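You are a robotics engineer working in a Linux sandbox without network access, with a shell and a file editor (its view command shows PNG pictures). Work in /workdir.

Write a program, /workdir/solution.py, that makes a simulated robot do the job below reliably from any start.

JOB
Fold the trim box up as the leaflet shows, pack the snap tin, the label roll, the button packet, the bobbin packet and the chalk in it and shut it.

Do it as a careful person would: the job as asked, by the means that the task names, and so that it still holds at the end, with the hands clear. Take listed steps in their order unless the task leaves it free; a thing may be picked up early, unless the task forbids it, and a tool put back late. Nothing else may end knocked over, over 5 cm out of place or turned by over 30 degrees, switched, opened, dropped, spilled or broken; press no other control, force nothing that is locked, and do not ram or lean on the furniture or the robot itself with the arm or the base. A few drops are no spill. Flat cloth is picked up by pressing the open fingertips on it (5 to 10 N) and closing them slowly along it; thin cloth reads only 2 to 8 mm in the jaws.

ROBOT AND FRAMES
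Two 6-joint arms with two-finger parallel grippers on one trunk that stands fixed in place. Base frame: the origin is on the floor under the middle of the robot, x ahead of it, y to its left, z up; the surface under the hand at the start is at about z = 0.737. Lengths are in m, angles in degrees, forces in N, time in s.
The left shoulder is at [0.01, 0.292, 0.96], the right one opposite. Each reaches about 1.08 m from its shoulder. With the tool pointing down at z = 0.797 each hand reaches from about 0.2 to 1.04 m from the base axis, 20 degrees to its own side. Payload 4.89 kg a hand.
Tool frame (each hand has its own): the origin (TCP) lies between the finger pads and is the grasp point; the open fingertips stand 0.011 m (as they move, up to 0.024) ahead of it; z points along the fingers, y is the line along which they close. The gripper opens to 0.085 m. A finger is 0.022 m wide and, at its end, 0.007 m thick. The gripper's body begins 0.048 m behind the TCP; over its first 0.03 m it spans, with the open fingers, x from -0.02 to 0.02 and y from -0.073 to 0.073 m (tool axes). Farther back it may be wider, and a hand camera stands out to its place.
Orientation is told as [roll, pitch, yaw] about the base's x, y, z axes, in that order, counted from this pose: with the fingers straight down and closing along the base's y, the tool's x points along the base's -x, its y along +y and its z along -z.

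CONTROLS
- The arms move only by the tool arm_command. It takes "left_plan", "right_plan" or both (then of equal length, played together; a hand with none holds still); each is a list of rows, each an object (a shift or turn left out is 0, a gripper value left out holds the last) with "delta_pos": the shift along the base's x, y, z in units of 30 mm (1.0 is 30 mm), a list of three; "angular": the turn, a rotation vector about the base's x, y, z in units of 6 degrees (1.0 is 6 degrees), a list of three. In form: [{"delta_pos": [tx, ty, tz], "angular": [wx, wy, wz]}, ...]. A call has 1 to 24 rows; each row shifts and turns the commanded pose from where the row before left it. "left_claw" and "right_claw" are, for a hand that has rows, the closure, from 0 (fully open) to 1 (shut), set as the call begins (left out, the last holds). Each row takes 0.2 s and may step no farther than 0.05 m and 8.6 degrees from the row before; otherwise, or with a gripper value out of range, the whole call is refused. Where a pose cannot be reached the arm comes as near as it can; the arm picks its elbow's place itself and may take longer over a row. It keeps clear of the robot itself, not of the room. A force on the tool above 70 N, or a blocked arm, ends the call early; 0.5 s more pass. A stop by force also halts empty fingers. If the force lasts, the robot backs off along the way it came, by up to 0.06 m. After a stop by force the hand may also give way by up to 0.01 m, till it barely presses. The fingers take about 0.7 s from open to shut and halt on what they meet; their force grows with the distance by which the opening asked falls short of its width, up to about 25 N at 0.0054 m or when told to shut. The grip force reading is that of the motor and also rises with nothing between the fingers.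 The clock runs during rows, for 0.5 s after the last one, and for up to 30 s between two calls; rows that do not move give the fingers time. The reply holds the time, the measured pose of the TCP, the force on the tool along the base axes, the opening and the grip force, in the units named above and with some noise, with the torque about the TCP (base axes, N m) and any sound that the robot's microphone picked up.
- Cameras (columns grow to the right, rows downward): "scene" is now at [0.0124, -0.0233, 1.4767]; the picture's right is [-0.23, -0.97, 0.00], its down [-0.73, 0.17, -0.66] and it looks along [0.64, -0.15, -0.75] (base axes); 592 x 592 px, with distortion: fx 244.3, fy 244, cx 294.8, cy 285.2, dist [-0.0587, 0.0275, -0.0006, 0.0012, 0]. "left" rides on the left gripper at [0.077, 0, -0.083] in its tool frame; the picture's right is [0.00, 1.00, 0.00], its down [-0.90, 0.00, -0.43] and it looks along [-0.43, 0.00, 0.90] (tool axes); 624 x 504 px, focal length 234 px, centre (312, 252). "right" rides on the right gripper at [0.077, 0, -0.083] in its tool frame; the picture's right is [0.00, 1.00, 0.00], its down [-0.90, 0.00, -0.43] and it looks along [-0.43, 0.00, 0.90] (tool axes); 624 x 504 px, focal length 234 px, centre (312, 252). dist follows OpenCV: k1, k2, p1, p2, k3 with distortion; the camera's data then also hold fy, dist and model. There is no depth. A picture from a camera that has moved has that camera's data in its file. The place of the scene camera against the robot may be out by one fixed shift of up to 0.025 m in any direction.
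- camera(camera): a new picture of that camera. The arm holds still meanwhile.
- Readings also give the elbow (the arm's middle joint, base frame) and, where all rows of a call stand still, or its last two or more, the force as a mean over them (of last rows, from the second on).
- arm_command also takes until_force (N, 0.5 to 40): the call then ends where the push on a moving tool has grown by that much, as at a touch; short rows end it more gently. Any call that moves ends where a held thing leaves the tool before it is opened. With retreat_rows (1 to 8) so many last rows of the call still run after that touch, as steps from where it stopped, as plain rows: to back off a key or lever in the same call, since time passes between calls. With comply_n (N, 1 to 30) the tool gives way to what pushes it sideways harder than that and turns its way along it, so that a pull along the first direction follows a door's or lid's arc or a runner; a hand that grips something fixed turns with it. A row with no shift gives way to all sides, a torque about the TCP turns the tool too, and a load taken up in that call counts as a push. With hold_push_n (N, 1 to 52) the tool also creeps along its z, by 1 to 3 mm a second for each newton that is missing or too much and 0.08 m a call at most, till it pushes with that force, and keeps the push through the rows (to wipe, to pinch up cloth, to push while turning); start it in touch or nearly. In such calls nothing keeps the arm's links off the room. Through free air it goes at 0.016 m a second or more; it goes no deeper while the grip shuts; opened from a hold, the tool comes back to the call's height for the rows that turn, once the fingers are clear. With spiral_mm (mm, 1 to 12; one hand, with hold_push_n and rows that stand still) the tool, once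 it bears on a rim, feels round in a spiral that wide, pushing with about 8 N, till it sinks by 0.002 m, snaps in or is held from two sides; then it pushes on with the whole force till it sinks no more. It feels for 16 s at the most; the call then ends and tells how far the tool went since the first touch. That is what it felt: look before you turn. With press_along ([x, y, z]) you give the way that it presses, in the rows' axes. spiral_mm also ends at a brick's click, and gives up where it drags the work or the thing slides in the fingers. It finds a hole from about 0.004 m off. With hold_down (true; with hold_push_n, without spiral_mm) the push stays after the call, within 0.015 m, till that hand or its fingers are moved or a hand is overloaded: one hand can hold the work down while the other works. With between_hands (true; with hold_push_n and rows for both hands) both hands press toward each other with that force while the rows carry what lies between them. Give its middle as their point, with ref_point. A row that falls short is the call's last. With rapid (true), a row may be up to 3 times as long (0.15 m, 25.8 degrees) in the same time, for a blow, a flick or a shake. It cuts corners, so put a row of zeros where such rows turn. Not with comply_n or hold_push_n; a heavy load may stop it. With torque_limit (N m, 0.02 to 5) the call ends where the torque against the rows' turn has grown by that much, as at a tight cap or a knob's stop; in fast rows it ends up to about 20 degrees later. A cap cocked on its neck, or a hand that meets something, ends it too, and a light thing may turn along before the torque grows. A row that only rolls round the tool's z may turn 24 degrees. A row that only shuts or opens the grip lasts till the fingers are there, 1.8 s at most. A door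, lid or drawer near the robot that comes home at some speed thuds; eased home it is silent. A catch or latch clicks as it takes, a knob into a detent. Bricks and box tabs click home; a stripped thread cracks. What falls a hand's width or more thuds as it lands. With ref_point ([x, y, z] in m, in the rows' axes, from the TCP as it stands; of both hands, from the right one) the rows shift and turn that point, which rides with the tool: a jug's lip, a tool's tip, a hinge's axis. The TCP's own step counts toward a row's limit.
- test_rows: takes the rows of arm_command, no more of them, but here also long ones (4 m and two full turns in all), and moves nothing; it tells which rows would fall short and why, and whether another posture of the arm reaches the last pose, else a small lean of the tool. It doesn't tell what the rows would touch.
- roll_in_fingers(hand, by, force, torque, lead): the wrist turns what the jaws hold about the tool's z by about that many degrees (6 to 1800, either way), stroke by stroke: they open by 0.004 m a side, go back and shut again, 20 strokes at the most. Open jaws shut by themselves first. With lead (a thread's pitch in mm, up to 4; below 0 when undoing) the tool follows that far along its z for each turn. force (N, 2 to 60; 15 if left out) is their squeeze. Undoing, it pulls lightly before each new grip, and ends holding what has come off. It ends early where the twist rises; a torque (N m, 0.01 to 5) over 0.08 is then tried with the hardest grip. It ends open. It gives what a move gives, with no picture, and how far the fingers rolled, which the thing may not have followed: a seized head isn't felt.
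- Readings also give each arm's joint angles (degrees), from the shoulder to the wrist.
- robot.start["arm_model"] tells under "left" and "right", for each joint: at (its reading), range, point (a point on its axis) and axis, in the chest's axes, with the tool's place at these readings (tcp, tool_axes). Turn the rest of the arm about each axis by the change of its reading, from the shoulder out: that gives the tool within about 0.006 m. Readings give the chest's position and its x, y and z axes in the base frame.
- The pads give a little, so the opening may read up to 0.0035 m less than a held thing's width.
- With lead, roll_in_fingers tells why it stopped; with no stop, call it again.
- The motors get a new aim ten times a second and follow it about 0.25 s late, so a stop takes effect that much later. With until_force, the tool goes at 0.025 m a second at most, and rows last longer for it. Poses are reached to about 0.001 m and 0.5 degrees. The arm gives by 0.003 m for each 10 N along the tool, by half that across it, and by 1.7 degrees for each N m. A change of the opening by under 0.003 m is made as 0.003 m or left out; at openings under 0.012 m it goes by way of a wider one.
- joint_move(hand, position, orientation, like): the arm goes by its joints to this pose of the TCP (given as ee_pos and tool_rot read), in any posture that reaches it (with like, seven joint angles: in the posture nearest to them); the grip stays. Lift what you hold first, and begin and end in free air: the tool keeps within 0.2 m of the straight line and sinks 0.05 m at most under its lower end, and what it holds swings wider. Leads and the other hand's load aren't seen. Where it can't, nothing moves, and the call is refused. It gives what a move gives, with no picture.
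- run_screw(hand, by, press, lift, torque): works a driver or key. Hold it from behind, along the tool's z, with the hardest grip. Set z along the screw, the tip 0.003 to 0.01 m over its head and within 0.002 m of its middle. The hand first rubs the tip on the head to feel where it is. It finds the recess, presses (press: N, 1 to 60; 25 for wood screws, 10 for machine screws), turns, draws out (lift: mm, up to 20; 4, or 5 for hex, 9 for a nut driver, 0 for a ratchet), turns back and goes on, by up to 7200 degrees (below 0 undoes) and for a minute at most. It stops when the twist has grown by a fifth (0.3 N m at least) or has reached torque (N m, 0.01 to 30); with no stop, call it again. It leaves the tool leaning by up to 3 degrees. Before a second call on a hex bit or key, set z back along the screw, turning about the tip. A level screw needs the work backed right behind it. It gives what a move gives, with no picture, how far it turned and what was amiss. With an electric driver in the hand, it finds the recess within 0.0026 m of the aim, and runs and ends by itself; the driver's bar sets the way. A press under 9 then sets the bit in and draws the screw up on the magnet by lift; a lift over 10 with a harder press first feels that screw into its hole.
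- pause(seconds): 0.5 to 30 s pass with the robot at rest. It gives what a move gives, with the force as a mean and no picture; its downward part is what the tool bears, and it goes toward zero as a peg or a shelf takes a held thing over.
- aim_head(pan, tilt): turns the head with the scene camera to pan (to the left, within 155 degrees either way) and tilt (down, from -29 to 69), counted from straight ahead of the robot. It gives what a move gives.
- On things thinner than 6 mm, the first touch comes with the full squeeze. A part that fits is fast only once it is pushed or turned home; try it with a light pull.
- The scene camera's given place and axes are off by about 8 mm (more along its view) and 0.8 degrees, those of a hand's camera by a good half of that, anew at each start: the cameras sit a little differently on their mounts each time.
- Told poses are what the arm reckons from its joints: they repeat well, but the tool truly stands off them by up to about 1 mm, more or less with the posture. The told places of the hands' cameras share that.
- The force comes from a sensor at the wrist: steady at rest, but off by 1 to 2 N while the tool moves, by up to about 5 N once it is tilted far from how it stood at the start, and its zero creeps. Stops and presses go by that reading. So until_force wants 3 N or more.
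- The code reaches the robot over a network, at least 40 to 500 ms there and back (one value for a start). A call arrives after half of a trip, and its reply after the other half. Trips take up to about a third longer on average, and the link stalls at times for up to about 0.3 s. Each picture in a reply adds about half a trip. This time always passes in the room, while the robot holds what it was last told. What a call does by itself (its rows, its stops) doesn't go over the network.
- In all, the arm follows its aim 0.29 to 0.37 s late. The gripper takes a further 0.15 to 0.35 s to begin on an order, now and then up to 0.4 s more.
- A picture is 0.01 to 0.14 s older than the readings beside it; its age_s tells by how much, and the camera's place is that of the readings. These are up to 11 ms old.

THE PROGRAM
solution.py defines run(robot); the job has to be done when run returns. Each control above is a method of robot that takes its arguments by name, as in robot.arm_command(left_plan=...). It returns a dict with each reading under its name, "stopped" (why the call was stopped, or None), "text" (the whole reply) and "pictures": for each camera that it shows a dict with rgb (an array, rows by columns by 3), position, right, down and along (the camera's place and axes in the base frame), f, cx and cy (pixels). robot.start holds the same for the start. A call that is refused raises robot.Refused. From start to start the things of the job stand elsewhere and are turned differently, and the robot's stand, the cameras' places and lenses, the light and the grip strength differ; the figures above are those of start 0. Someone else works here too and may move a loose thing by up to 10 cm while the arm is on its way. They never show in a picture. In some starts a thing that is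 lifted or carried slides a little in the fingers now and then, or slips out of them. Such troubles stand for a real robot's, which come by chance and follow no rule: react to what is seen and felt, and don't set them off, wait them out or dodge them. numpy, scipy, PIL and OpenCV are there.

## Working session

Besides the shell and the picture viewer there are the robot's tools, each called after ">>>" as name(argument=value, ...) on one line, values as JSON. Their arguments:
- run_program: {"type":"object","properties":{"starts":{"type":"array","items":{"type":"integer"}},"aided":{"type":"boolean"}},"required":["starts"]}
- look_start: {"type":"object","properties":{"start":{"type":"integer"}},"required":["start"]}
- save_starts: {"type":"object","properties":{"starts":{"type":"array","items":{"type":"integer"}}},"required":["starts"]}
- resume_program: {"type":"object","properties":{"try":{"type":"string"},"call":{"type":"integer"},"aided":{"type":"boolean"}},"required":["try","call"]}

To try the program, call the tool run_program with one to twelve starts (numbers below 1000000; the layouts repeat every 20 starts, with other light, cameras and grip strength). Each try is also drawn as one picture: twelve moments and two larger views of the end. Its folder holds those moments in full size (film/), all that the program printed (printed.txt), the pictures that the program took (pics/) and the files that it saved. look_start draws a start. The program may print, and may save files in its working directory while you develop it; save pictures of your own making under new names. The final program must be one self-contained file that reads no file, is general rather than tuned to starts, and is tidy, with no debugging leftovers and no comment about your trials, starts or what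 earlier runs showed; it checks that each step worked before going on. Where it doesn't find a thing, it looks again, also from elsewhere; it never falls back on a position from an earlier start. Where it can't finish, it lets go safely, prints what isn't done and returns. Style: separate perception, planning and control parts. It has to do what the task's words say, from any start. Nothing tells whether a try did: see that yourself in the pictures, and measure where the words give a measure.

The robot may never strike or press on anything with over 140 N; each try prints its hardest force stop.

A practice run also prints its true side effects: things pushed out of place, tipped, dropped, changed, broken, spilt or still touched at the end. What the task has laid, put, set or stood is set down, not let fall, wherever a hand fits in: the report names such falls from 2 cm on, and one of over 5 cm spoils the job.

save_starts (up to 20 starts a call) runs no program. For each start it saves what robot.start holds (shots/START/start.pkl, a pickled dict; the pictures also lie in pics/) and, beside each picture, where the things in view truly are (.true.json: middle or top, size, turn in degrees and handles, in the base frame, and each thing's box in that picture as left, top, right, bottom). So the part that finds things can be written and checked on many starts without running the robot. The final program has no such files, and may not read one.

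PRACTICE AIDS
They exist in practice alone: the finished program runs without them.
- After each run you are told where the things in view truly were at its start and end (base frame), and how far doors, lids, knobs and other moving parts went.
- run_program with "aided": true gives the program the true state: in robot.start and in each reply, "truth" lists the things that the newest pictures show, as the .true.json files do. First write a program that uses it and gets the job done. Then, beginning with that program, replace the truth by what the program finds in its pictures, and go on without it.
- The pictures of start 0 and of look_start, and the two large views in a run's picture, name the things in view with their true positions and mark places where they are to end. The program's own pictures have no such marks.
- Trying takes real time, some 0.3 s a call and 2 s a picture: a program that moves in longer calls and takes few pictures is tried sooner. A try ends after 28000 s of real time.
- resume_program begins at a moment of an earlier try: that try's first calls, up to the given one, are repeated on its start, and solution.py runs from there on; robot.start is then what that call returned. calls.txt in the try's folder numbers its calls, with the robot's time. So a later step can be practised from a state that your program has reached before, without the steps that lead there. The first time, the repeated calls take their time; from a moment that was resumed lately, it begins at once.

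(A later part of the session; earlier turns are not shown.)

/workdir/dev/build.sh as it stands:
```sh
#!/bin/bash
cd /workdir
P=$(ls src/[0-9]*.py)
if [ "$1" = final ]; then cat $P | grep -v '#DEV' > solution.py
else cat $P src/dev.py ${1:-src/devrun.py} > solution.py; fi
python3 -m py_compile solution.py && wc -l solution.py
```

```bash
cd /workdir && sed -n 80,125p runs/074_start3037/log.txt | cut -c1-220
```

```text
165 A0 r p[  -0.5 -204.7    1.9] f[ 0.3  0.1 -0.4]  iw=-1 wt=12
166 A1 r p[   0.3 -178.6   40.2] f[-1.1  6.2 -1.8]  iw=12 wt=34 fw=6
167 A2 r p[ -0.4 -75.7  69.1] f[-0.9  2.  -2. ]  iw=9 wt=77 fw=66
170 A3 r p[   1.  -164.5   16.5] f[-0.1 -0.2 -0.3]  iw=2 wt=43 fw=35
172 A4 r p[   0.4 -102.4   37.9] f[0.  2.8 2.2]  wt=43 iw=1 fw=83 rfe=88 lfe=88
174 B r p[  0.4 -59.6  51.5] f[ 0.   0.7 -4.7]  iw=10 wt=84 fw=86 rfe=94 lfe=93
175 down r p[  0.5 -57.2  49.7] f[ 3.2  1.  -8. ]  iw=9 wt=88 fw=88
176 down r p[  0.9 -55.5  45.8] f[ 3.   0.9 -9.2]  iw=9 wt=98 fw=91
177 down r p[  1.6 -54.3  42.5] f[  1.6   0.7 -13.8]  iw=19 wt=99 fw=91
178 down r p[  1.4 -52.5  32.4] f[-0.1 -2.3 -8.1]  iw=42 wt=98 fw=90
180 in 12 r p[  0.6 -52.5  11.1] f[ 0.1 -4.7 -0.3] l p[-0.2 46.   7.3] f[ -0.8   1.9 -41.6]  iw=62 wt=97 fw=89
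181 in 12 r p[  0.3 -52.7  12.2] f[ 0.2 -7.1  0.8] l p[-0.2 46.   7.3] f[ -0.7   2.2 -41.7]  iw=62 wt=97 fw=89
182 in 18 r p[  0.3 -53.1  12.3] f[  2.  -13.5   0.6] l p[-0.2 46.1  7.4] f[ -1.7   7.7 -41.2]  iw=62 wt=97 fw=89
183 in 24 r p[  0.6 -53.8  12.3] f[  1.4 -18.5   1.7] l p[-0.2 46.   7.4] f[  0.2  10.  -41.6]  iw=63 wt=96 fw=89
184 in 28 r p[  0.6 -54.7  12.2] f[  2.5 -21.4   0.4] l p[-0.1 46.   7.4] f[ -0.3  13.  -40.9]  iw=69 wt=92 fw=89
185 in 32 r p[  0.9 -57.9  12.8] f[  2.4 -19.6   0. ] l p[-0.1 46.   7.5] f[ -1.4  17.5 -40.4]  iw=83 wt=82 fw=89
186 in 32 r p[  0.6 -61.2  12.8] f[  2.7 -20.5  -0.2] l p[-0.1 46.   7.5] f[ -1.5  17.3 -40.9]  iw=96 wt=75 fw=89
187 in 32 r p[  0.8 -65.2  12.9] f[  2.6 -17.8  -0.6] l p[-0.1 46.   7.5] f[ -1.3  17.2 -40.7]  iw=107 wt=70 fw=90
188    STOP stopped in row 2 (left hand): the force on the tool passed its limit at 70 N (the readings are from after the  [ 0.5  0.1 -0.2] [-1.1 -3.1 -3.2]
188 MISHAP stopped in row 2 (left hand): the force on the tool passed its limit at 70 N (the readings are from after the stop); the commanded pose is now the measured one
188 ===== roll the front wall over and lock it t=344
194   fit 350 0.00
194   box 679 -74 -0.0 err[-0.1 -0.   0.1 -0.1]  front=90/90 top=70/79 inner=7/100 ns=91/90 nfe=84/90 fs=90/90 ffe=85/90
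197   things snap t:2,2,0 label :1,-3,0 button:2,2,0 bobbin:-2,-3,2 chalk:-0,-4,-2
199    sync left [-1.5  0.1  1.1] [-0.4 -0.  -0.6]
201   fit 338 0.00
201   box 679 -74 -0.0 err[-0.1 -0.2  0.1 -0. ] 
203 hold l p[-0.6 45.7  7.3] f[ -0.7  -2.3 -42. ] 
205   fit 160 0.00
205   box 679 -74 0.1 err[-0.   0.2  0.1  0.1] 
206    heard click, click
208 in 12 r p[  2.4 -56.2   6.8] f[ 0.1  0.2 -0.3] l p[-0.6 45.3  7.4] f[  0.9   5.4 -42.4]  iw=99 fw=90 wt=80
209 in 12 r p[  2.3 -59.9   5.9] f[ 0.3 -0.  -0.1] l p[-0.5 45.4  7.4] f[  1.    5.  -42.9]  iw=99 fw=90 wt=80
210 in 12 r p[  2.8 -63.3   4.7] f[ 0.1 -0.2  0. ] l p[-0.5 45.5  7.4] f[  0.4   4.8 -42.7]  iw=99 fw=90 wt=80
211 in 12 r p[  2.5 -66.9   4. ] f[ 1.1 -1.2 -1.2] l p[-0.5 45.6  7.4] f[  0.7   4.4 -43. ]  iw=99 fw=90 wt=80
212 in 12 r p[  2.6 -68.1   3.8] f[ 1.5 -5.3 -2.8] l p[-0.5 45.6  7.4] f[  0.2   4.9 -42.5]  iw=99 fw=90 wt=82
213 in 18 r p[  2.6 -68.3   3.9] f[  0.4 -15.8  -2.4] l p[-0.4 45.9  7.6] f[  0.4   8.4 -42.2]  iw=99 fw=90 wt=82
214 in 24 r p[  2.7 -68.5   4. ] f[ -0.7 -20.8  -2.2] l p[-0.4 45.9  7.6] f[ -0.7  13.8 -41.6]  iw=99 fw=90 wt=82
218    sync right [ 2.   0.8 -2.2] [0.  0.2 0. ]
219   fit 139 0.00
219   box 679 -73 0.1 err[0.3 1.  0.1 0.1]  top=90/82 inner=90/97 nfe=90/? ffe=90/?
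222 press r p[ -0.3 -78.6  50.9] f[ -0.4   0.9 -14.4]  wt=86 iw=93 fw=90
223 press r p[ -0.3 -78.6  50.4] f[ -3.1  -1.4 -27.1]  wt=90 iw=89 fw=89
229   fit 325 0.00
229   box 679 -74 -0.1 err[ 0.4 -0.1  0.1  0. ]  top=90/90 inner=90/89
230 ===== fold in the back ears t=412
```

```bash
cd /workdir && cat src/6_job.py
```

```text
# ======================================================================================== the job

BASE = Frame((0, 0, 0))
POSE_DOUBT = {"x": 10, "y": 10, "yaw": 3}
HAND_MOUNT_DOUBT = (6, 6, 6, 0.6, 0.6, 0.6)
SCENE_MOUNT_DOUBT = (18, 18, 18, 0.9, 0.9, 0.9)

Step = namedtuple("Step", "name do creases")


def pair(part):
    return [f"near {part}", f"far {part}"]


class Workplace:
    """What the robot knows of the table, the box and the things, and the ways of looking again."""

    def __init__(self, rig):
        self.rig = rig
        self.mounts = {name: np.zeros(6) for name in ("scene", "left", "right")}
        self.box = Box.flat(700, 0, 740, 0)
        self.things, self.table, self.locked = {}, None, []

    @property
    def hands(self):
        """The hand at the box's front and the hand at its lid."""
        return self.rig.hands[::-self.box.frame.side]

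    def view(self, camera):
        return View(self.rig.robot.camera(camera=camera)["pictures"][camera], self.mounts[camera])

    def believe(self, box):
        box.update(dict.fromkeys(self.locked, 90), **{name: min(box[name], 90) for name in ("front", "back")})
        self.box, self.rig.frame = box, box.frame
        log_box(box)  #DEV

    def inside(self, thing):
        return rectangle_gap(self.box.frame.from_base(thing.place), 0, (76, 68)) < 0 and self.box["inner"] > 45

    def unpacked(self):
        return [kind for kind in KINDS if not self.inside(self.things[kind])]

    def obstacles(self, without=None):
        surfaces = [thing.surface() for kind, thing in self.things.items() if kind != without]
        return np.vstack([self.table.clutter, box_points(self.box), *surfaces])

    def park(self, *hands):
        """Take hands up and out of the scene camera's view of the table."""
        self.rig.frame = BASE
        ways = {}
        for hand in hands:
            spot = vec(390, 390 * np.sign(hand.arm.points[0, 1]), self.box["z"] + 400)
            if norm(hand.aim - spot) > 30:
                clear = box_points(self.box)[:, 2].max(initial=self.box["z"] + 50) + 40
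                ways[hand] = [vec(*hand.aim[:2], max(hand.aim[2], clear)), (spot, tool())]
        if ways:
            self.rig.move(ways)
            self.rig.settle(*ways)

    def hover(self, *poses):
        """Bring both hands to (x, y, z, spin) over the box and take their pictures."""
        self.rig.frame = self.box.frame
        self.rig.move({hand: unwound([(vec(*hand.aim[:2], max(hand.aim[2], pose[2] - 50)), hand.axes),
                                      (vec(*pose[:3]), tool(pose[3]))])
                       for hand, pose in zip(self.hands, poses)}, dict.fromkeys(self.hands, 0))
        self.rig.settle(*self.hands)
        return [self.view(hand.name) for hand in self.hands]

    def survey(self):
        """Find the blank, feel the table's height, calibrate the cameras and find the things."""
        self.park(*self.hands)
        for pan in (0, 0, 20, -20):
            self.rig.take(self.rig.robot.aim_head(pan=pan, tilt=48))
            self.mounts["scene"][:] = 0
            scene = self.view("scene")
            before = search_box(scene, self.box, range(-180, 180, 5))
            log('scene clash', clash(scene, before))  #DEV
            if clash(scene, before) > 0.3:
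                continue
            self.believe(before)
            calibrated = self.calibrate_hands()
            self.park(*self.hands)
            scene = self.view("scene")
            after = search_box(scene, before, [0])
            if calibrated and norm(after.frame.origin - before.frame.origin) < 12:
                break
        else:
            raise Unfinished("the flat box was not found")
        scene.mount[:3] = scene.told_axes @ (self.box.frame.origin - after.frame.origin)
        fit_box([scene], self.box, {}, [(scene.mount, SCENE_MOUNT_DOUBT)], reaches=(5, 3, 3))
        self.find_things(KINDS, scene)
        self.table = Table(scene, self.box, self.things.values())
        for hand in self.hands:
            hand.arm.room = self.table.end_gap
        log('table', self.table.along, self.table.right_end)  #DEV

    def calibrate_hands(self):
        """Fit the hand cameras' mounts to views of the flat blank from several sides."""
        mounts = [(self.mounts[hand.name], HAND_MOUNT_DOUBT) for hand in self.hands]
        loose = {"x": 30, "y": 30, "yaw": 5}
        views = self.hover((-60, -120, 200, FROM_FRONT), (-60, 140, 170, FROM_FRONT))
        fit = fit_box(views, search_box(views[0], self.box, range(-30, 31, 3)), loose, reaches=(25, 12, 8))
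        if fit.matched < 30:
            return False
        self.believe(fit.box)
        views += self.hover((-100, -60, 170, 0), (-100, 230, 170, 0))
        views += self.hover((-30, 20, 130, FROM_LID), (-40, 270, 200, FROM_LID))
        views += self.hover((0, -110, 80, FROM_FRONT), (0, 260, 80, FROM_LID))
        touches = []
        for hand in self.hands:
            start = hand.aim
            hand.go(vec(*start[:2], 28))
            if not hand.go(vec(*start[:2], -22), step=4, until_force=4):
                touches.append(hand.tip[2] - CARD + 0.4)
            hand.go(start)
        if len(touches) < 2 or np.ptp(touches) > 2.5:
            return False
        fit = fit_box(views, Box(self.box, z=self.box["z"] + np.mean(touches)), loose, mounts, (25, 12, 5, 3))
        log('calibrated', touches, fit.matched, fit.clash)  #DEV
        self.believe(fit.box)
        return fit.matched > 500 and fit.clash < 0.3

    def find_things(self, kinds, scene=None):
        """Find things on the table, in the scene picture and else with the hands' cameras."""
        if scene is None:
            self.park(*self.hands)
            scene = self.view("scene")
        missing = self.note_things(scene, kinds)
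        for hand in self.hands:
            for x, y in ((600, 330), (820, 300), (620, 60)):
                spot = vec(x, y * np.sign(hand.arm.points[0, 1]), self.box["z"] + 310)
                if missing and hand.arm.slack(spot, tool()) > 10:
                    self.rig.frame = BASE
                    hand.go((spot, tool()))
                    self.rig.settle(hand)
                    missing = self.note_things(self.view(hand.name), missing)
            self.park(hand)
        if missing:
            raise Unfinished(f"the {missing[0].name} was not found")

    def note_things(self, view, kinds, tracking=False):
        """Note where the view shows these things; returns those that it does not show."""
        missing = []
        for kind in kinds:
            known = self.things.get(kind)
            where = (known.place[2], known.place) if tracking else (self.box["z"], None)
            others = [other for other in self.things.values() if other is not known and other.kind.round and kind.round]
            thing = find_thing(view, kind, *where, others)
            if known and not thing and kind.underside != kind.colour:
                thing = find_thing(view, kind._replace(colour=kind.underside), *where, others)
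            if thing:
                self.things[kind] = thing._replace(kind=kind)
            else:
                missing.append(kind)
        log_things({kind: None if kind in missing else self.things[kind] for kind in kinds}, tracking)  #DEV
        return missing

    def follow(self, hand, kind):
        """See a thing below the hand, which swings its camera round if glare or a shadow hides it."""
        tip, axes = hand.aim, hand.axes
        for spin in (0, 45, -45):
            spun = axes @ turn(spin * Z)
            if spin and gripper_gap(self.obstacles(), tip, spun, OPEN) > 7:
                hand.go((tip, spun))
            self.rig.settle(hand)
            view = self.view(hand.name)
            if not self.note_things(view, [kind], tracking=True):
                return view
        raise Interrupted(f"the {kind.name} is not where it was")

    def inspect(self, changed=(), **expected):
        """Look at the whole box with both hands: where it lies and how the changed creases stand."""
        self.rig.frame = self.box.frame
        self.box.update(expected)
        for hand in self.hands:
            hand.rise(80)
        raised = self.box["back"] > 15 or "back" in changed
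        poses = (0, -75, 130, FROM_FRONT), (0, 290, 270, FROM_LID) if raised else (0, 215, 130, FROM_LID)
        for doubted in (changed, changed, [name for name in CREASES if name not in self.locked]):
            views = self.hover(*poses)
            fit = self.refit(views, doubted)
            if fit.matched > 40 and fit.clash < 0.25:
                self.believe(fit.box)
                return views
            self.park(*self.hands)
            scene = self.view("scene")
            rough = search_box(scene, self.box, range(-45, 46, 3))
            self.believe(fit_box([scene], rough, POSE_DOUBT, reaches=(4, 3)).box)
        raise Unfinished("the box was lost from view")

    def refit(self, views, changed=()):
        box = self.box
        doubts = dict(POSE_DOUBT, **{name: 4 for name in CREASES if abs(box[name]) > 5 and name not in self.locked})
        if changed:
            box = search_angles(views, fit_box(views, box, doubts, reaches=(14, 6)).box, changed)
        fit = fit_box(views, box, dict(doubts, **dict.fromkeys(changed, 10)))
        log('  fit', fit.matched, '%.2f' % fit.clash)  #DEV
        return fit

    def check_box(self, view, changed=()):
        """Correct what is believed of the box from one picture."""
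        fit = self.refit([view], changed)
        if fit.matched < 20 or fit.clash > 0.3:
            raise Interrupted("the box is not where it was")
        self.believe(fit.box)

    def glance(self, hand, *way, changed=()):
        """Check the box in one hand's picture, taken at the end of the way."""
        if way:
            hand.go(*way)
        self.rig.settle(hand)
        view = self.view(hand.name)
        self.check_box(view, changed)
        return view

    def measure_ears(self, hand, end, names):
        """Read a pair of ears' angles off their top edges, from other places if these are unclear."""
        start = hand.aim, hand.axes
        for x, z in ((0, 120), (-25, 85), (25, 85)):
            view = self.glance(hand, (vec(x, 95 * end, z), tool(-90 * end)))
            angles = {name: ear_angle(view, self.box, name) for name in names}
            log('  ears', angles, [true_angle(self.box, name) for name in names])  #DEV
            self.box.update({name: angle for name, angle in angles.items() if angle is not None})
            if None not in angles.values():
                break
        hand.go(start)


class Carrier:
    """Moves things: out of the way of the folding, and into the box."""

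    def __init__(self, place):
        self.place, self.rig = place, place.rig

    def travel(self, hand, goal, load=None, opening=None):
        place, self.rig.frame = self.place, BASE
        way = choose_route(hand.arm, (hand.aim, hand.axes), goal, place.obstacles(load), place.box.frame,
                           place.table, load)
        if load: log('  route', *[place.box.frame.from_base(tip).round() for tip, _ in way])  #DEV
        hand.go(*way, opening=opening, step=25 if load else 40)

    def look_at(self, kind, grasp):
        """Hover over a thing and see it from close by. Returns the grasp corrected to it."""
        place, hand, before = self.place, grasp.hand, self.place.things[kind]
        place.park(*[other for other in self.rig.hands if other is not hand])
        self.travel(hand, grasp.hover(), opening=min(grasp.width + 20, OPEN))
        if norm(hand.aim - grasp.hover()[0]) > 5:
            hand.go(grasp.hover())
        place.follow(hand, kind)
        thing = place.things[kind]
        shift, spin = thing.place - before.place, wrap(thing.yaw - before.yaw, 180)
        grasp = grasp._replace(tip=grasp.tip + shift, axes=turn(spin * Z) @ grasp.axes)
        return grasp if norm(shift) < 15 and abs(spin) < 20 and grasp.slack() > 0 else None

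    def pick(self, kind, grasp):
        hand, along = grasp.hand, grasp.axes[:, 2]
        hand.go((grasp.tip - 60 * along, grasp.axes), grasp.tip - 28 * along, step=25)
        if not hand.go(grasp.tip, step=5, until_force=8) and norm(hand.tip - grasp.tip) > 5:
            raise Interrupted(f"the fingers met something beside the {kind.name}")
        hand.grip(grasp.width - 7)
        say('gripped w%.1f' % hand.width, hand, only='')  #DEV
        if abs(hand.width - grasp.width + 1) > 4:
            hand.grip(min(grasp.width + 20, OPEN))
            raise Interrupted(f"the {kind.name} is not in the fingers")

    def lower(self, kind, target):
        """Carry the held thing to the target and lower it till it touches down."""
        hand = target.hand
        self.travel(hand, (target.tip, target.axes), load=kind)
        if hand.aim[2] > target.tip[2] + 70:
            hand.go(target.tip + 60 * Z, step=25)
        if not hand.holding:
            raise Interrupted(f"the {kind.name} slipped out of the fingers")
        hand.go(target.tip - 4 * Z, step=5, until_force=4)
        log('  set down', hand.tip - target.tip, hand.push, hand.width)  #DEV
        if hand.tip[2] > target.tip[2] + 12:
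            raise Interrupted(f"the {kind.name} met something on its way down")

    def carry(self, kind, grasp, target):
        """Pick a thing up with one grasp and set it down with the other, or else take it back."""
        hand, thing = grasp.hand, self.place.things[kind]
        self.pick(kind, grasp)
        try:
            self.lower(kind, target)
        except Interrupted:
            if hand.holding:
                self.lower(kind, grasp)
            raise
        hand.grip(grasp.width + 6)
        self.place.things[kind] = Thing(kind, thing.place + target.tip - grasp.tip,
                                        thing.yaw + spin_of(target.axes) - spin_of(grasp.axes))
        hand.go(target.tip - 20 * target.axes[:, 2], target.hover(), step=30)
        return self.place.follow(hand, kind)

    def attempt(self, kind, grasp, choose_target):
        """One try at moving a thing. After a mishap the hand lets go and the thing is found again."""
        try:
            seen = self.look_at(kind, grasp)
            target = seen and choose_target(seen)
            return target and self.carry(kind, seen, target)
        except Interrupted as mishap:
            print(f"Trying again: {mishap}.")
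            log('MISHAP', mishap)  #DEV
            grasp.hand.let_go(self.place.box["z"] + 1)
            grasp.hand.rise(self.place.box["z"] + 130)
            self.rig.settle(grasp.hand)
            if self.place.note_things(self.place.view(grasp.hand.name), [kind]):
                self.place.find_things([kind])
            return None

    def any_grasp(self, kind):
        grasps = grasps_of(self.place.things[kind], self.rig.hands, (0, 12, -12, 24, -24, 36, -36))
        return choose_grasp(grasps, self.place.obstacles(kind))

    def set_aside(self, kind, goal):
        place, (grasp, _) = self.place, self.any_grasp(kind)
        if grasp is None:
            raise Unfinished(f"the {kind.name} is out of reach")
        log('set aside', kind.name, grasp.hand.name, grasp.axes[:, 2], self.any_grasp(kind)[1])  #DEV
        others = [thing for thing in place.things.values() if thing.kind != kind]
        self.attempt(kind, grasp, lambda seen: choose_spot(seen, others, place.box, goal, place.table))

    def clear_way(self, goal, margin=0):
        """Move away whatever lies in the box's way or too near it. True if anything had to move."""
        for count in range(12):
            near = [kind for kind in self.place.unpacked()
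                    if free_of_work(self.place.things[kind].place, self.place.box, goal) < margin]
            if not near:
                return count > 0
            self.set_aside(max(near, key=lambda kind: self.any_grasp(kind)[1]), goal)
        raise Unfinished("the things could not be cleared from around the box")

    def pack(self, kind):
        """Lay a thing in the box. If it falls in, it is laid anew wherever the fingers can get at it."""
        place = self.place
        packed = list(filter(place.inside, place.things.values()))
        for _ in range(8):
            grasps = [grasp for grasp in grasps_of(place.things[kind], self.rig.hands, [0])
                      if grasp.width == kind.width]
            grasp, room = choose_grasp(grasps, place.obstacles(kind))
            if room > 3:
                log('pack', kind.name, grasp.hand.name, room)  #DEV
                view = self.attempt(kind, grasp, lambda seen: choose_slot(kind, seen, place.box, packed))
                if not view:
                    continue
                place.check_box(view)
            elif not place.inside(place.things[kind]):
                self.set_aside(kind, place.box)
            if place.inside(place.things[kind]):
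                return
        raise Unfinished(f"the {kind.name} could not be packed")


class Job:
    """The steps of the leaflet, each one checked and, where needed, tried again."""

    def __init__(self, robot):
        self.rig = Rig(robot)
        self.place = Workplace(self.rig)
        self.carrier = Carrier(self.place)

    def steps(self):
        return [Step("find the box and the things", self.survey, []),
                Step("fold up the sides", self.fold_sides, pair("side")),
                Step("fold in the front ears", self.fold_front_ears, []),
                Step("roll the front wall over and lock it", self.roll_front, ["front", "top", "inner"]),
                Step("fold in the back ears", self.fold_back_ears, []),
                Step("fold up the lid's wings", self.fold_wings, pair("wing")),
                Step("fold up the lid's flap", self.fold_flap, ["flap"]),
                Step("raise the back wall", self.raise_back, ["back"]),
                Step("pack the things", self.pack, []),
                Step("shut the lid", self.shut, ["back", "lid"])]

    def perform(self, step):
        upset = False
        for _ in range(6):
            log('=====', step.name, 't=%.0f' % DEV['t'])  #DEV
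            try:
                if upset:
                    self.recover(step)
                    upset = False
                if step.do():
                    return
            except Interrupted as mishap:
                print(f"Trying again to {step.name}: {mishap}.")
                log('MISHAP', mishap)  #DEV
                upset = True
        raise Unfinished("the step did not work in several tries")

    def recover(self, step):
        """After a mishap, let go and look again at the box and at the things that are not in it."""
        place = self.place
        self.let_go()
        if place.table:
            place.inspect(step.creases)
            if place.unpacked():
                place.find_things(place.unpacked())
                place.inspect()

    def let_go(self):
        self.rig.frame = self.place.box.frame
        for hand in self.rig.hands:
            hand.let_go(CARD)
        for hand in self.rig.hands:
            hand.rise(130)

    def survey(self):
        self.place.survey()
        self.settle_box(always=True)
        return True

    def settle_box(self, always=False):
        """See that the box lies where both hands can work all round it, with nothing near."""
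        place = self.place
        arms = [hand.arm for hand in place.hands]
        if always or not workable(place.box, arms, place.table):
            goal = choose_work_pose(place.box, place.things.values(), arms, place.table)
            log('goal', goal['x'], goal['y'], goal['yaw'], work_room(goal, arms, place.table))  #DEV
            for _ in range(8):
                if self.carrier.clear_way(goal) or always:
                    place.inspect()
                always = False
                if not self.drag(goal):
                    break
        if self.carrier.clear_way(place.box, margin=-10):
            place.inspect()

    def drag(self, goal):
        """Slide the box toward the goal under both hands' fingertips. False if it is there."""
        place, force = self.place, 20
        ends = vec(0, -165 if place.box["top"] < 10 else -45, CARD), vec(0, 275, CARD)
        spin = (goal["yaw"] - place.box["yaw"]) * goal.frame.side
        shifts = [place.box.frame.from_base(goal.frame.to_base(end)) - end for end in ends]
        log('drag', *shifts)  #DEV
        if max(map(norm, shifts)) < 9:
            return False
        self.rig.move({hand: [end + 90 * Z, end + 25 * Z] for hand, end in zip(place.hands, ends)})
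        self.rig.move({hand: [end, end + hand.give(-force * Z)] for hand, end in zip(place.hands, ends)}, step=7)
        self.rig.move({hand: [(hand.aim + 1.05 * shift + hand.give(0.4 * force * shift / max(norm(shift), 5)),
                               turn(spin * Z) @ hand.axes)] for hand, shift in zip(place.hands, shifts)}, step=6)
        place.inspect(x=goal["x"], y=goal["y"], yaw=goal["yaw"])
        return True

    def hold_base(self):
        """Hold the base down with the rear hand, and look at the box with the front hand."""
        front, rear = self.place.hands
        self.settle_box()
        hold_down(rear, vec(0, 45, CARD), tool(FROM_LID, -30), 45)
        self.place.glance(front)

    def hold_lid(self):
        """Hold the lid down with the front hand, and look at the box with the rear hand."""
        front, rear = self.place.hands
        self.settle_box()
        rear.go(vec(0, 290, 110))
        hold_down(front, vec(0, 170, CARD), tool(FROM_FRONT, 30), 45)
        self.place.glance(rear)

    def short_of(self, names, angle):
        return [name for name in names if self.place.box[name] < angle]

    def fold_sides(self):
        place, front = self.place, self.place.hands[0]
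        for name in self.short_of(pair("side"), 86):
            self.hold_base()
            crease = Crease.of(name, -30, WALL)
            if place.box[name] < 60:
                reach_behind(front, crease, FROM_FRONT)
                fold_over(front, crease, place.box[name], 153, moment=420, dwell=10)
            else:
                press_crease(front, crease, FROM_FRONT, 157, 18)
            place.inspect([name], **{name: 89}, **{name.replace("side", ear): -25 for ear in ("front ear", "back ear")})
        return not self.short_of(pair("side"), 86)

    def fold_ears(self, hand, end, names, top):
        place = self.place
        place.measure_ears(hand, end, names)
        for name in self.short_of(names, 68):
            sweep_ear(hand, (-1, 1)[names.index(name)], end, place.box[name], top)
            place.box[name] = 80
        place.inspect(names)
        place.measure_ears(hand, end, names)
        return not self.short_of(names, 68)

    def fold_front_ears(self):
        self.hold_base()
        return self.fold_ears(self.place.hands[0], -1, pair("front ear"), 150)

    def roll_front(self):
        place, (front, rear) = self.place, self.place.hands
        self.hold_base()
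        if place.box["front"] < 25:
            raise_front_wall(front, place.box["front"] + place.box["top"] + place.box["inner"])
        if place.box["front"] < 80:
            roll_inner_wall(front, 82 if place.box["front"] < 25 else 88)
        push_wall_home(front, rear)
        place.box.update(front=90, top=90, inner=90, **dict.fromkeys(pair("front ear"), 90))
        place.glance(front, vec(0, -60, 110))
        height = press_on(front, vec(0, -79, RIM), (15, 30))
        place.inspect(["front"])
        if (self.rig.clicks >= 2 or height < RIM) and place.box["front"] > 80:
            place.locked = ["front", "top", "inner", *pair("side"), *pair("front ear")]
        return bool(place.locked)

    def fold_back_ears(self):
        front, rear = self.place.hands
        self.settle_box()
        hold_down(front, vec(0, -35, CARD), tool(FROM_FRONT, 15), 25)
        return self.fold_ears(rear, 1, pair("back ear"), 155)

    def fold_wings(self):
        place, rear = self.place, self.place.hands[1]
        for name in self.short_of(pair("wing"), 88):
            self.hold_lid()
            crease = Crease.of(name, 245, WING)
            if place.box[name] < 45:
                reach_behind(rear, crease, FROM_LID)
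                fold_over(rear, crease, place.box[name], 120)
            press_crease(rear, crease, FROM_LID, 157, 8)
            place.inspect([name], **{name: 93})
        return not self.short_of(pair("wing"), 88)

    def fold_flap(self):
        place, rear = self.place, self.place.hands[1]
        if place.box["flap"] < 45:
            self.hold_lid()
            crease = Crease.of("flap", 0, FLAP)
            reach_behind(rear, crease, 0)
            fold_over(rear, crease, place.box["flap"], 115, lean=16.5)
            place.inspect(["flap"], flap=56)
        return place.box["flap"] >= 45

    def raise_back(self):
        place, (front, rear) = self.place, self.place.hands
        hold_down(front, vec(0, 0, CARD), tool(FROM_FRONT, 30), 30)
        place.glance(rear)
        if place.box["back"] < 18:
            lift_lid(rear, place.box)
            place.inspect(["back"], back=28)
            if place.box["back"] < 18:
                return False
            hold_down(front, vec(0, 0, CARD), tool(FROM_FRONT, 30), 30)
        reach_under_lid(rear, place.box["back"] + place.box["lid"])
        swing = [behind_lid(rear, back, lid, 125, lean)
                 for back, lid, lean in ((32, 0, 50), (50, 3, 45), (70, 6, 40), (90, 9, 35))]
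        rear.go(*swing, step=15)
        say('raised', rear, only='')  #DEV
        self.rig.wait(3)
        rear.go(*swing[::-1], vec(0, 320, swing[0][0][2]), (vec(0, 330, 230), tool(FROM_LID, -20)), step=25)
        place.inspect(["back"], back=45)
        return place.box["back"] > 30

    def pack(self):
        place = self.place
        for kind in place.unpacked():
            self.carrier.pack(kind)
        place.park(*place.hands)
        scene = place.view("scene")
        place.inspect()
        hidden = place.note_things(place.glance(place.hands[0], vec(0, 20, 130)), KINDS, tracking=True)
        # What shows neither in the box nor on the table lies under another thing, where it was put.
        place.note_things(scene, hidden)
        return not place.unpacked()

    def shut(self):
        place, (front, rear) = self.place, self.place.hands
        if place.box.gape > 12:
            if place.box["lid"] < 50:
                hold_down(front, vec(0, -75.5, RIM), tool(FROM_FRONT, 40), 20)
            swing_lid(rear, place.box["back"], place.box["lid"])
            front.go(front.aim + 16 * Z, front.aim + 18 * Z, front.aim + vec(0, -70, 25), step=20)
            self.tuck_in()
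        press_lid(front, rear)
        place.inspect(["back", "lid"], back=88, lid=92, flap=87)
        if place.box.gape > 12:
            return False
        # Seen from over the box, a lid that stands ajar shows beyond the front wall.
        views = [place.glance(front, (vec(-50, 40, 90), tool()))]
        return coverage(views, Box(place.box, back=88, lid=92)) > coverage(views, Box(place.box, back=88, lid=84))

    def tuck_in(self):
        """Push the lid on till it is seen to gape just enough for the flap to swing in, and tuck that in."""
        place, (front, rear), pushed = self.place, self.place.hands, 63
        for _ in range(4):
            rear.go(at_hinge(rear, pushed, 6), step=4)
            place.box.update(back=90, lid=65, flap=57, **dict.fromkeys(pair("back ear"), 90))
            place.glance(front, (vec(0, -140, 150), tool(FROM_FRONT, 20)), changed=["lid"])
            log('gape', place.box.gape, true_angles('bw l lf'))  #DEV
            if 21 < place.box.gape < 29:
                return tuck_flap(front, rear, place.box.gape, pushed)
            pushed += np.clip(place.box.gape - 25, -8, 8)
        raise Interrupted("the lid does not follow the hand")


def run(robot):
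    robot = Spy(robot)  #DEV
    job = Job(robot)
    steps = job.steps()
    steps = dev_steps(job, steps)  #DEV
    try:
        while steps:
            job.perform(steps[0])
            steps.pop(0)
            dev_save(job, steps)  #DEV
        print("The box is folded, packed and shut.")
    except (Unfinished, Interrupted, robot.Refused) as reason:
        print(f"Stopped: {reason}. Not done: {'; '.join(step.name for step in steps)}.")
        log('GAVE UP', reason)  #DEV
    finally:
        job.let_go()
    dev_end(job)  #DEV
```

```bash
cd /workdir && cat src/5_skills.py
```

```text
# ========================================================================================= skills

class Crease(namedtuple("Crease", "point inward length")):
    """A crease lying on the table, the way that its panel folds, and the panel's length."""

    @classmethod
    def of(cls, name, along, length):
        panel = PANELS[name]
        return cls(panel.crease + along * abs(np.cross(panel.outward, Z)), -panel.outward, length)

    def at(self, out, z):
        return self.point - out * self.inward + z * Z

    def face(self, angle, radius):
        """A point on the panel's outer face."""
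        return self.at(radius * cosd(angle) + CARD / 2 * sind(angle),
                       radius * sind(angle) + CARD / 2 * (1 - cosd(angle)))

    def radial(self, angle):
        return cosd(angle) * self.inward - sind(angle) * Z

    def onward(self, angle):
        return sind(angle) * self.inward + cosd(angle) * Z


def pad_offset(axes, inward):
    """From the middle between the open fingertips to the pad of the outer one."""
    return -OPEN / 2 * axes[:, 1] * np.sign(axes[:, 1] @ inward)


def hold_down(hand, point, axes, force):
    """Press the shut fingers on a point of the card."""
    tip = point + FINGER * abs(axes[2, 0]) * Z
    hand.go(*unwound([(hand.aim, hand.axes), (vec(*tip[:2], 90), axes)])[1:], tip + 25 * Z, opening=0)
    hand.go(tip, tip + hand.give(-force * Z), step=7)
    say('hold', hand, only='')  #DEV
    if hand.push[2] > -force / 3 or abs(hand.tip[2] - tip[2]) > 8:
        raise Interrupted("the card is not under the holding hand")


def reach_behind(hand, crease, spin):
    """Lower the open gripper with one pad just outside a panel's edge."""
    axes = turn(3.5 * np.cross(crease.inward, Z)) @ tool(spin)
    foot = crease.at(crease.length + 5, 0) - pad_offset(axes, crease.inward)
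    hand.go((foot + 75 * Z, axes), foot + 30 * Z, foot + 18 * Z, foot + 6 * Z, opening=OPEN)


def prise_up(hand, crease, top, grips=(14, 14), moment=260.0):
    """Lift a panel that lies flat by pushing the pad against its cut edge and following the arc.

    `grips` is that push at the start and at the top. Let go, the panel stays about 10 degrees up.
    """
    length, pad, zero = crease.length, pad_offset(hand.axes, crease.inward), hand.push

    def at(out, z):
        return crease.at(out, z) - pad

    def on_edge(angle, radial, onward=None):
        onward = min(angle / 18, 1) * moment / length if onward is None else onward
        return (at(edge - length * (1 - cosd(angle)), floor + length * sind(angle))
                + hand.give(radial * crease.radial(angle) + onward * crease.onward(angle)))

    hand.go(at(length + 5, 0), at(length + 5, 0) + hand.give(-5 * Z), step=6)
    floor = (hand.tip + pad)[2]
    if floor > 2.2:
        raise Interrupted("the finger is not on the table")
    edge = length
    for _ in range(4):
        hand.go(at(edge + 4, floor), on_edge(0, 0, -2), *[on_edge(0, grips[0], -2)] * 2, step=5)
        edge = (crease.point - hand.tip - pad) @ crease.inward
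        log('  edge %.1f floor %.1f' % (edge - length, floor), hand.push - zero)  #DEV
        if (hand.push - zero) @ crease.inward < 2.5:
            break
        radial, angle = grips[0], 0.0
        for height in (0, 1.5, 4, *np.linspace(8, length * sind(top), max(5, int(length / 9)))):
            held = norm(hand.push - zero) > 4
            if norm(hand.push - zero) < 2.5:
                break
            lack = np.interp(angle, (0, top), grips) - (hand.push - zero) @ crease.radial(angle)
            radial += np.clip(0.8 * lack, -3, 5)
            before, angle = angle, np.degrees(np.arcsin(height / length))
            hand.go(*[on_edge(part, radial, None if height else -2) for part in ((before + angle) / 2, angle)])
            if length > 50: say('  lift %.0f rad %.0f on %.0f' % (angle, (hand.push - zero) @ crease.radial(angle), (hand.push - zero) @ crease.onward(angle)), only='fw wt iw')  #DEV
        if not held: log('  POPPED at %.0f' % angle)  #DEV
        hand.go(at(edge + 4, max((hand.tip + pad)[2] - 5, floor + 2)), at(edge + 4, floor + 2))
        if held:
            return
    raise Interrupted("the card's edge slips off the pad")


def fold_over(hand, crease, start, top, moment=220.0, dwell=0, lean=0):
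    """Push a panel up from its angle `start` with the pad behind it, and bend it on to `top`."""
    if start < 13:
        prise_up(hand, crease, 33 if crease.length > 45 else 36)
        start = 10
    length, radius = crease.length, crease.length - 9
    pad, zero = pad_offset(hand.axes, crease.inward), hand.push

    def under_edge(angle, radial, load):
        return (crease.at(length * cosd(angle), max(length * sind(angle) - 7, 1)) - pad
                + hand.give(radial * crease.radial(angle) + load / length * crease.onward(angle)))

    hand.go(*[under_edge(start, 7, 0) + 3 * crease.inward] * 2, step=3)
    crease = crease._replace(point=crease.at((crease.point - hand.tip - pad) @ crease.inward - length * cosd(start), 0))
    say('retouch %s' % crease.point, hand, only='')  #DEV
    hand.go(under_edge(start + 1, 8, 100), *[under_edge(angle, np.interp(angle, (20, 50), (8, 0)), 260)
                                             for angle in start + np.arange(10, 41, 10)])
    say('stage2', hand, only='')  #DEV
    if norm(hand.push - zero) < 2:
        raise Interrupted("the panel slipped off the pad")
    if lean:
        axes = turn(lean * np.cross(crease.inward, Z)) @ hand.axes
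        touch, pad = hand.aim + pad, pad_offset(axes, crease.inward)
        hand.go((touch - pad, axes))

    def on_face(angle, load=0.0):
        return crease.face(angle, radius) - pad + hand.give(load / radius * crease.onward(angle))

    hand.go(crease.at(0.3 * length, radius) - pad, *[on_face(angle, 220) for angle in range(90, top, 15)],
            on_face(top, moment), step=12)
    say('over', hand, only='')  #DEV
    if dwell:
        hand.rig.wait(dwell)
    hand.go(*map(on_face, range(top - 20, 89, -20)), on_face(90) - 3 * crease.inward,
            crease.at(length / 2, radius) - pad, crease.at(length / 2, 75) - pad, step=20)


def press_crease(hand, crease, spin, top, force):
    """Bend a standing panel far over with the shut fingers, and give the crease time to set."""
    radius = crease.length - 9

    def on_face(angle, share=0.0):
        return (crease.face(angle, radius) - np.interp(angle, (90, 130), (13, 7)) * crease.inward
                + hand.give(share * force * crease.onward(angle)))

    hand.go((crease.at(crease.length, 75), tool(spin)), crease.at(crease.length, radius - 2), opening=0, step=15)
    hand.go(on_face(90), on_face(110), on_face(130, 0.5), on_face(145, 0.75), on_face(top, 1), step=10)
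    say('crease', hand, only='')  #DEV
    hand.rig.wait(10)
    hand.go(on_face(130), on_face(100), on_face(80), on_face(80) + 45 * Z, step=15)


def sweep_ear(hand, side, end, start, top):
    """Swing an ear inward about its upright crease with the shut fingers."""
    def behind(angle, z=13.0, radius=38.0):
        off = CARD / 2 + FINGER * abs(cosd(angle)) + 6 * abs(sind(angle))
        return vec(side * (93 - radius * sind(angle) + off * cosd(angle)),
                   end * (EAR_ROOT + radius * cosd(angle) + off * sind(angle)), z)

    hand.go((behind(start - 15, 75), tool(0, -30 * end)), *[behind(start - 15, z) for z in (45, 28, 13)], opening=0)
    hand.go(*map(behind, np.linspace(start + 3, top, 10)), *[behind(top)] * 3)
    say('ear', hand, only='')  #DEV
    hand.go(*map(behind, np.linspace(top, 55, 5)[1:]), behind(55, 75))


def behind_inner_wall(hand, wall, inner, radius, lap=0.0, force=None):
    """Where the shut fingers push on the inner wall, given the slopes of the front and inner wall."""
    y = HALF_LENGTH + WALL * cosd(wall) + radius * cosd(inner) + CARD / 2 * sind(inner) + FINGER
    z = WALL * sind(wall) + radius * sind(inner) + CARD / 2 * (1 - cosd(inner)) - lap
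    return vec(0, -y, max(z, 1.2)) + hand.give(vec(0, *force or (3 * sind(inner), 3 * cosd(inner))))


def raise_front_wall(hand, slope):
    """Lift the inner wall from the slope that it has, and push it on till the front wall stays half up."""
    if slope < 15:
        # On this wide arc the front wall rises a little too, so the outer of the two top creases gives first.
        arc = Crease(-(HALF_LENGTH + WALL + WALL_TOP + INNER_WALL - 70) * Y, Y, 70)
        reach_behind(hand, arc, 0)
        prise_up(hand, arc, 46, grips=(14, 7), moment=200)
    hand.go(hand.aim + 40 * Z, vec(0, -205, hand.aim[2] + 55), (vec(0, -205, 35), tool(FROM_FRONT)), opening=0)
    hand.go(vec(0, -205, 2), step=12)
    say('A0', hand, only='fw wt iw')  #DEV
    behind = partial(behind_inner_wall, hand)
    hand.go(behind(1, 10, 51.5, 7, (4, 0)), behind(4, 22, 51.5, 7, (6, 0)), behind(7, 35, 51.5, 7, (8, -1)),
            behind(9, 50, 51, 7, (8, -3)), step=6)
    say('A1', hand, only='fw wt iw')  #DEV
    if hand.push[1] < 2 and slope < 25:
        raise Interrupted("the inner wall slipped off the finger")
    hand.go(behind(8, 70, 50, 7, (6, -3)), behind(4, 90, 43, 0, (6, -3)),
            behind(35, 105, 42), behind(60, 125, 42), behind(80, 148, 36), step=8)
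    say('A2', hand, only='fw wt iw')  #DEV
    hand.rig.wait(3)
    hand.go(behind(55, 110, 36), vec(0, -165, 75), step=15)


def roll_inner_wall(hand, upright):
    """Hold the front wall this far up till its crease has set, and bend the inner wall down over the ears."""
    crease, behind = Crease.of("front", 0, WALL), partial(behind_inner_wall, hand)
    hand.go((vec(0, -165, hand.aim[2]), tool(FROM_FRONT, 15)), vec(0, -165, 16), opening=0)
    say('A3', hand, only='fw wt iw')  #DEV
    hand.go(vec(0, -142, 16), *[crease.face(angle, 40) - FINGER * upward(15) + hand.give(6 * Y)
                                for angle in (45, 65, upright)], step=8)
    hand.rig.wait(6)
    say('A4', hand, only='fw wt iw lfe rfe')  #DEV
    hand.go(vec(0, -135, 36), (vec(0, -140, 75), tool(FROM_FRONT)), step=15)
    hand.go(*[behind(*slopes, 42) for slopes in ((60, 115), (75, 145), (82, 160), (84, 170), (84, 180))], step=8)
    say('B', hand, only='fw wt iw lfe rfe')  #DEV
    for y, z in ((-58, 46), (-56, 42), (-55, 36), (-55, 28)):
        hand.go(vec(0, y, z), step=5)
        say('down', hand, only='fw wt iw')  #DEV
        if hand.push[2] < -35:
            break
    if hand.tip[2] > 42:
        raise Interrupted("the inner wall does not bend down")


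def push_wall_home(hand, holder):
    """Push the inner wall's foot against the ears, as hard as it takes, with the holding hand pushing back."""
    hand.go(vec(0, -52, 24), (vec(0, -48, 10), tool(FROM_FRONT, -7)), vec(0, -54, 10), step=5)
    rest, start, force = holder.aim, holder.tip[1], 12
    for _ in range(16):
        _, y, z = hand.tip
        hand.rig.move({hand: [vec(0, y, min(z, 12)) + hand.give(vec(0, -force, 3))],
                       holder: [rest + holder.give(0.7 * force * Y)]}, step=3)
        say('in %d' % force, hand, holder, only='fw wt iw')  #DEV
        short, stuck = hand.tip[1] + start - holder.tip[1] + 67, y - hand.tip[1] < 1.5
        if short < -5 or stuck and force >= (24 if short < 2 else 44):
            break
        force += stuck * (6 if force < 24 else 4)
    hand.rig.move({hand: [vec(0, -50, 14)], holder: [rest]}, step=8)
    hand.go((vec(0, -50, 70), tool(FROM_FRONT)))


def press_on(hand, point, forces):
    """Press straight down on a point with each of the forces in turn; returns the height reached."""
    hand.go(point + 20 * Z)
    hand.go(point, step=7)
    for force in forces:
        hand.go(point + hand.give(-force * Z), step=3)
        say('press', hand, only='fw wt iw')  #DEV
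    height = hand.tip[2]
    hand.rise(point[2] + 30)
    return height


def upward(angle):
    """The direction of a panel of the lid's chain that has swung up by this angle."""
    return vec(0, cosd(angle), sind(angle))


def on_lid(back, lid, radius):
    return vec(0, HALF_LENGTH, CARD / 2) + WALL * upward(back) + radius * upward(back + lid)


def on_flap(back, lid, flap, radius):
    return on_lid(back, lid, LID) + radius * upward(back + lid + flap)


def behind_lid(hand, back, lid, radius, lean, force=0.0):
    """The pose in which a corner of the shut fingers pushes on the lid's outer face."""
    outward = upward(back + lid - 90)
    tip = on_lid(back, lid, radius) + CARD / 2 * outward + FINGER * upward(-lean)
    return tip - hand.give(force * outward), tool(FROM_LID, -lean)


def lift_lid(hand, box):
    """Pinch the flap and lift the lid by it, so that the back wall's crease sets part way."""
    def pinch(back, lid, flap, radius=18.0):
        return on_flap(back, lid, flap, radius), tool(0, back + lid + flap - 90)

    start = box["back"], box["lid"], box["flap"] + 8
    hand.go(pinch(*start, 65), opening=34)
    hand.go(pinch(*start), step=15)
    hand.grip(0)
    say('pinch w%.1f' % hand.width, hand, only='')  #DEV
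    hand.go(*[pinch(back, min(back, 10), 58) for back in (10, 20, 30, 42, 54, 64) if back > start[0]], step=12)
    say('lifted w%.1f' % hand.width, hand, only='')  #DEV
    hand.rig.wait(4)
    hand.go(pinch(54, 7, 56), pinch(42, 3, 56), pinch(30, 0, 56), step=15)
    hand.grip(30)
    hand.go(pinch(30, 0, 56, 75))


def reach_under_lid(hand, slope):
    """Bring the shut fingers from behind to the outer face of the lid, which rests at this slope."""
    tip, axes = behind_lid(hand, max(slope - 9, 17), 0, 125, 50)
    behind = vec(0, on_lid(slope, 0, LID)[1] + 45, tip[2])
    hand.go((vec(0, behind[1] + 10, hand.aim[2]), tool(FROM_LID, -20)), (behind + 40 * Z, axes), behind, opening=0)
    hand.go((tip, axes), step=20)


def at_hinge(hand, angle, force, lean=10):
    """The pose that pushes the lid over to this angle, close to its crease on the upright back wall."""
    return behind_lid(hand, 90.5, angle, 32, lean, force)


def swing_lid(hand, back, lid):
    """Push the back wall upright and the lid more than half way over the box."""
    if back + lid < 70:
        reach_under_lid(hand, back + lid)
        hand.go(behind_lid(hand, 60, 0, 125, 45), behind_lid(hand, 78, 2, 125, 40), step=15)
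    else:
        hand.go((vec(0, 260, 200), tool(FROM_LID, -40)), vec(0, 190, 75))
    hand.go(behind_lid(hand, 80, min(lid, 55) + 2, 32, 40), step=15)
    hand.go(*[at_hinge(hand, max(angle, min(lid, 55)), 8, lean) for angle, lean in ((10, 35), (34, 22), (55, 12))],
            step=5)
    say('push', hand, only='')  #DEV


def tuck_flap(front, rear, gape, pushed):
    """Bend the flap in and guide it down behind the front wall; the lid gapes so far when pushed so far."""
    def before_flap(opening, flap, radius):
        face = on_flap(90, 90 - opening, flap, radius) + CARD / 2 * upward(90 - opening + flap)
        return face - FINGER * upward(20), tool(FROM_FRONT, 20)

    front.go(before_flap(gape + 1, 40, 34), step=15)
    front.go(before_flap(gape, 65, 33), before_flap(gape, 85, 29), before_flap(gape, 108, 24), step=3)
    say('tuck', front, rear, only='')  #DEV
    for opening in (19, 14, 10):
        front.rig.move({front: [before_flap(opening, 106, 20)],
                        rear: [at_hinge(rear, pushed + gape - opening, 12)]}, step=4)
        say('down', front, rear, only='')  #DEV
    front.go(front.aim - 25 * Y, step=6)
    say('shut', rear, only='bw l lf')  #DEV


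def press_lid(front, rear):
    """Press the lid level with the rim, and give its crease time to set."""
    front.go(vec(*front.aim[:2], 90), (vec(0, -60, 90), tool(FROM_FRONT)), vec(0, -60, 68), step=20)
    front.go(vec(0, -60, RIM + 5), step=4)
    front.rig.move({front: [vec(0, -60, RIM - 2.5)], rear: [rear.tip + 4 * Z]}, step=3)
    say('shut', front, rear, only='bw l lf')  #DEV
    front.rig.wait(10)
```

```bash
cd /workdir && cat src/4_control.py; sed -n 183,192p runs/074_start3037/calls.txt | cut -c1-400
```

```text
# ======================================================================================== control

class Interrupted(Exception):
    """Something did not go as expected; the step can be tried again after a new look."""


class Unfinished(Exception):
    """The job cannot be carried on."""


class Hand:
    """One arm, commanded by the pose of its fingertips in the rig's working frame."""

    def __init__(self, rig, name):
        self.rig, self.name = rig, name
        self.arm = Arm(rig.robot.start["arm_model"][name], rig.robot.start["chest position"])
        self.opening = self.width
        self.sent = self.measured()

    def reading(self, key):
        return np.array(self.rig.reply[f"{self.name}_{key}"], float)

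    def measured(self):
        """The pose of the TCP in the base frame."""
        axes = Rotation.from_euler("xyz", self.reading("tool_rot"), degrees=True).as_matrix()
        return self.reading("ee_pos") * 1000, axes @ tool()

    def tip_pose(self, tcp, axes):
        return self.rig.frame.pose_from_base(tcp + axes[:, 2] * finger_reach(self.opening), axes)

    def tcp_pose(self, tip, axes):
        tip, axes = self.rig.frame.pose_to_base(tip, axes)
        return tip - axes[:, 2] * finger_reach(self.opening), axes

    @property
    def width(self):
        return float(self.reading("gripper_width")) * 1000

    @property
    def holding(self):
        return self.width > self.opening + 2

    @property
    def tip(self):
        return self.tip_pose(*self.measured())[0]

    @property
    def aim(self):
        return self.tip_pose(*self.sent)[0]

    @property
    def axes(self):
        return self.tip_pose(*self.sent)[1]

    @property
    def push(self):
        """The force that the hand puts on what it touches."""
        return -self.reading("wrist_force") @ self.rig.frame.axes

    def give(self, push):
        """How far beyond a contact the hand has to aim to push with this force."""
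        axes = self.rig.frame.axes
        return axes.T @ self.arm.compliance(self.reading("joint angles")) @ axes @ push

    def go(self, *way, opening=None, **options):
        openings = {} if opening is None else {self: opening}
        return self.rig.move({self: way}, openings, **options)

    def grip(self, opening):
        """Open or shut the fingers, keeping their tips level with where they are."""
        self.go(*[self.aim] * 4, opening=opening)

    def let_go(self, floor):
        """Set down whatever the fingers still hold, right where they are, and open them."""
        if self.holding:
            with suppress(Interrupted):
                if norm(self.push) < 5:
                    self.go(vec(*self.tip[:2], floor), step=5, until_force=5)
            with suppress(Interrupted):
                self.grip(self.width + 10)

    def rise(self, z):
        """Ease off whatever the hand presses on and go straight up to at least this height."""
        for _ in range(4):
            with suppress(Interrupted):
                tip = self.tip
                if tip[2] < z - 10 or norm(self.push) > 6:
                    self.go(tip + 3 * Z, vec(*tip[:2], max(z, tip[2] + 20)), step=30)
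                return


class Rig:
    """Both arms. Turns fingertip waypoints into rows and keeps track of the commanded poses."""

    ROWS_PER_CALL = 24

    def __init__(self, robot):
        self.robot, self.reply = robot, robot.start
        self.frame = Frame((0, 0, 0))
        self.hands = Hand(self, "left"), Hand(self, "right")
        self.clicks = 0

    def take(self, reply):
        self.reply = reply
        self.clicks += str(reply.get("heard")).count("click")

    def wait(self, seconds):
        self.take(self.robot.pause(seconds=seconds))

    def settle(self, *hands):
        """Let hands in free air come to rest, and reckon on from where they are."""
        self.wait(0.6)
        for hand in hands:
            log_sync(hand)  #DEV
            hand.sent = hand.measured()

    def move(self, ways, openings=None, step=40.0, **options):
        """Move hands together through waypoints: points or (point, axes). False at a touch."""
        openings = dict(openings or {})
        for hand, opening in openings.items():
            hand.opening = opening
        poses = self.interpolate(ways, step)
        check_rows(self, poses)  #DEV
        for first in range(0, max(map(len, poses.values())), self.ROWS_PER_CALL):
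            call = dict(options)
            for hand in ways:
                call[f"{hand.name}_plan"] = rows = []
                for tcp, axes in poses[hand][first:first + self.ROWS_PER_CALL]:
                    rows.append({"delta_pos": ((tcp - hand.sent[0]) / 30).tolist(),
                                 "angular": (turn_between(hand.sent[1], axes) / 6).tolist()})
                    hand.sent = tcp, axes
                if hand in openings:
                    call[f"{hand.name}_claw"] = float(np.clip(1 - openings.pop(hand) / OPEN, 0, 1))
            stopped = self.send(call, ways)
            if stopped:
                for hand in self.hands:
                    if hand in ways or norm(hand.push) < 8:
                        hand.sent = hand.measured()
                if "as was asked" in stopped:
                    return False
                raise Interrupted(stopped)
        return True

    def send(self, call, hands):
        """Make one call that moves these hands. Returns why it ended early, if it did."""
        try:
            self.take(self.robot.arm_command(**call))
        except self.robot.Refused as refusal:
            return f"a move was refused ({refusal})"
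        check_reply(self, hands)  #DEV
        astray = any(norm(hand.tip - hand.aim) > 10 + 0.6 * norm(hand.push) for hand in hands)
        return self.reply["stopped"] or astray and "an arm fell short of its aim"

    @staticmethod
    def interpolate(ways, step, step_angle=8.0):
        """The TCP poses, row by row, that take all hands through their waypoints in step."""
        poses = {hand: [] for hand in ways}
        now = {hand: (hand.aim, hand.axes) for hand in ways}
        for index in range(max(map(len, ways.values()))):
            legs, rows = {}, 1
            for hand, way in ways.items():
                goal = way[min(index, len(way) - 1)]
                tip, axes = now[hand]
                now[hand] = goal if isinstance(goal, tuple) else (goal, axes)
                shift, rotvec = now[hand][0] - tip, turn_between(axes, now[hand][1])
                legs[hand] = tip, axes, shift, rotvec
                rows = max(rows, int(max(norm(shift) / step, norm(rotvec) / step_angle) + 0.999))
            for hand, (tip, axes, shift, rotvec) in legs.items():
                poses[hand] += [hand.tcp_pose(tip + part * shift, turn(part * rotvec) @ axes)
                                for part in np.arange(1, rows + 1) / rows]
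        return poses


183 338.2 s arm_command
184 339.3 s arm_command
185 340.3 s arm_command
186 341.6 s arm_command
187 342.9 s arm_command
188 344.2 s arm_command
189 346.3 s arm_command
190 348.2 s arm_command
191 351.1 s arm_command
192 352.5 s pause
```

```bash
cd /workdir && dev/build.sh final && cp solution.py keep/final_c.py && wc -l solution.py && python3 -m pyflakes solution.py 2>&1 | head; grep -n -E "DEV|log\(|say\(|open\(|truth|pickle" solution.py | head; python3 -c "import ast,sys;ast.parse(open('solution.py').read());print('ok')"; awk 'length>120' solution.py | wc -l
```

```text
1858 solution.py
1858 solution.py
python3.13: No module named pyflakes
220:# Ranges of warmth log(R/B), greenness log(G/sqrt(RB)) and log brightness, counted from the table's.
261:        red, green, blue = np.log(cv2.GaussianBlur(self.rgb, (0, 0), 0.7) + 8).transpose(2, 0, 1)
587:    light = np.log(view.rgb.mean(-1) + 8)
ok
0
```

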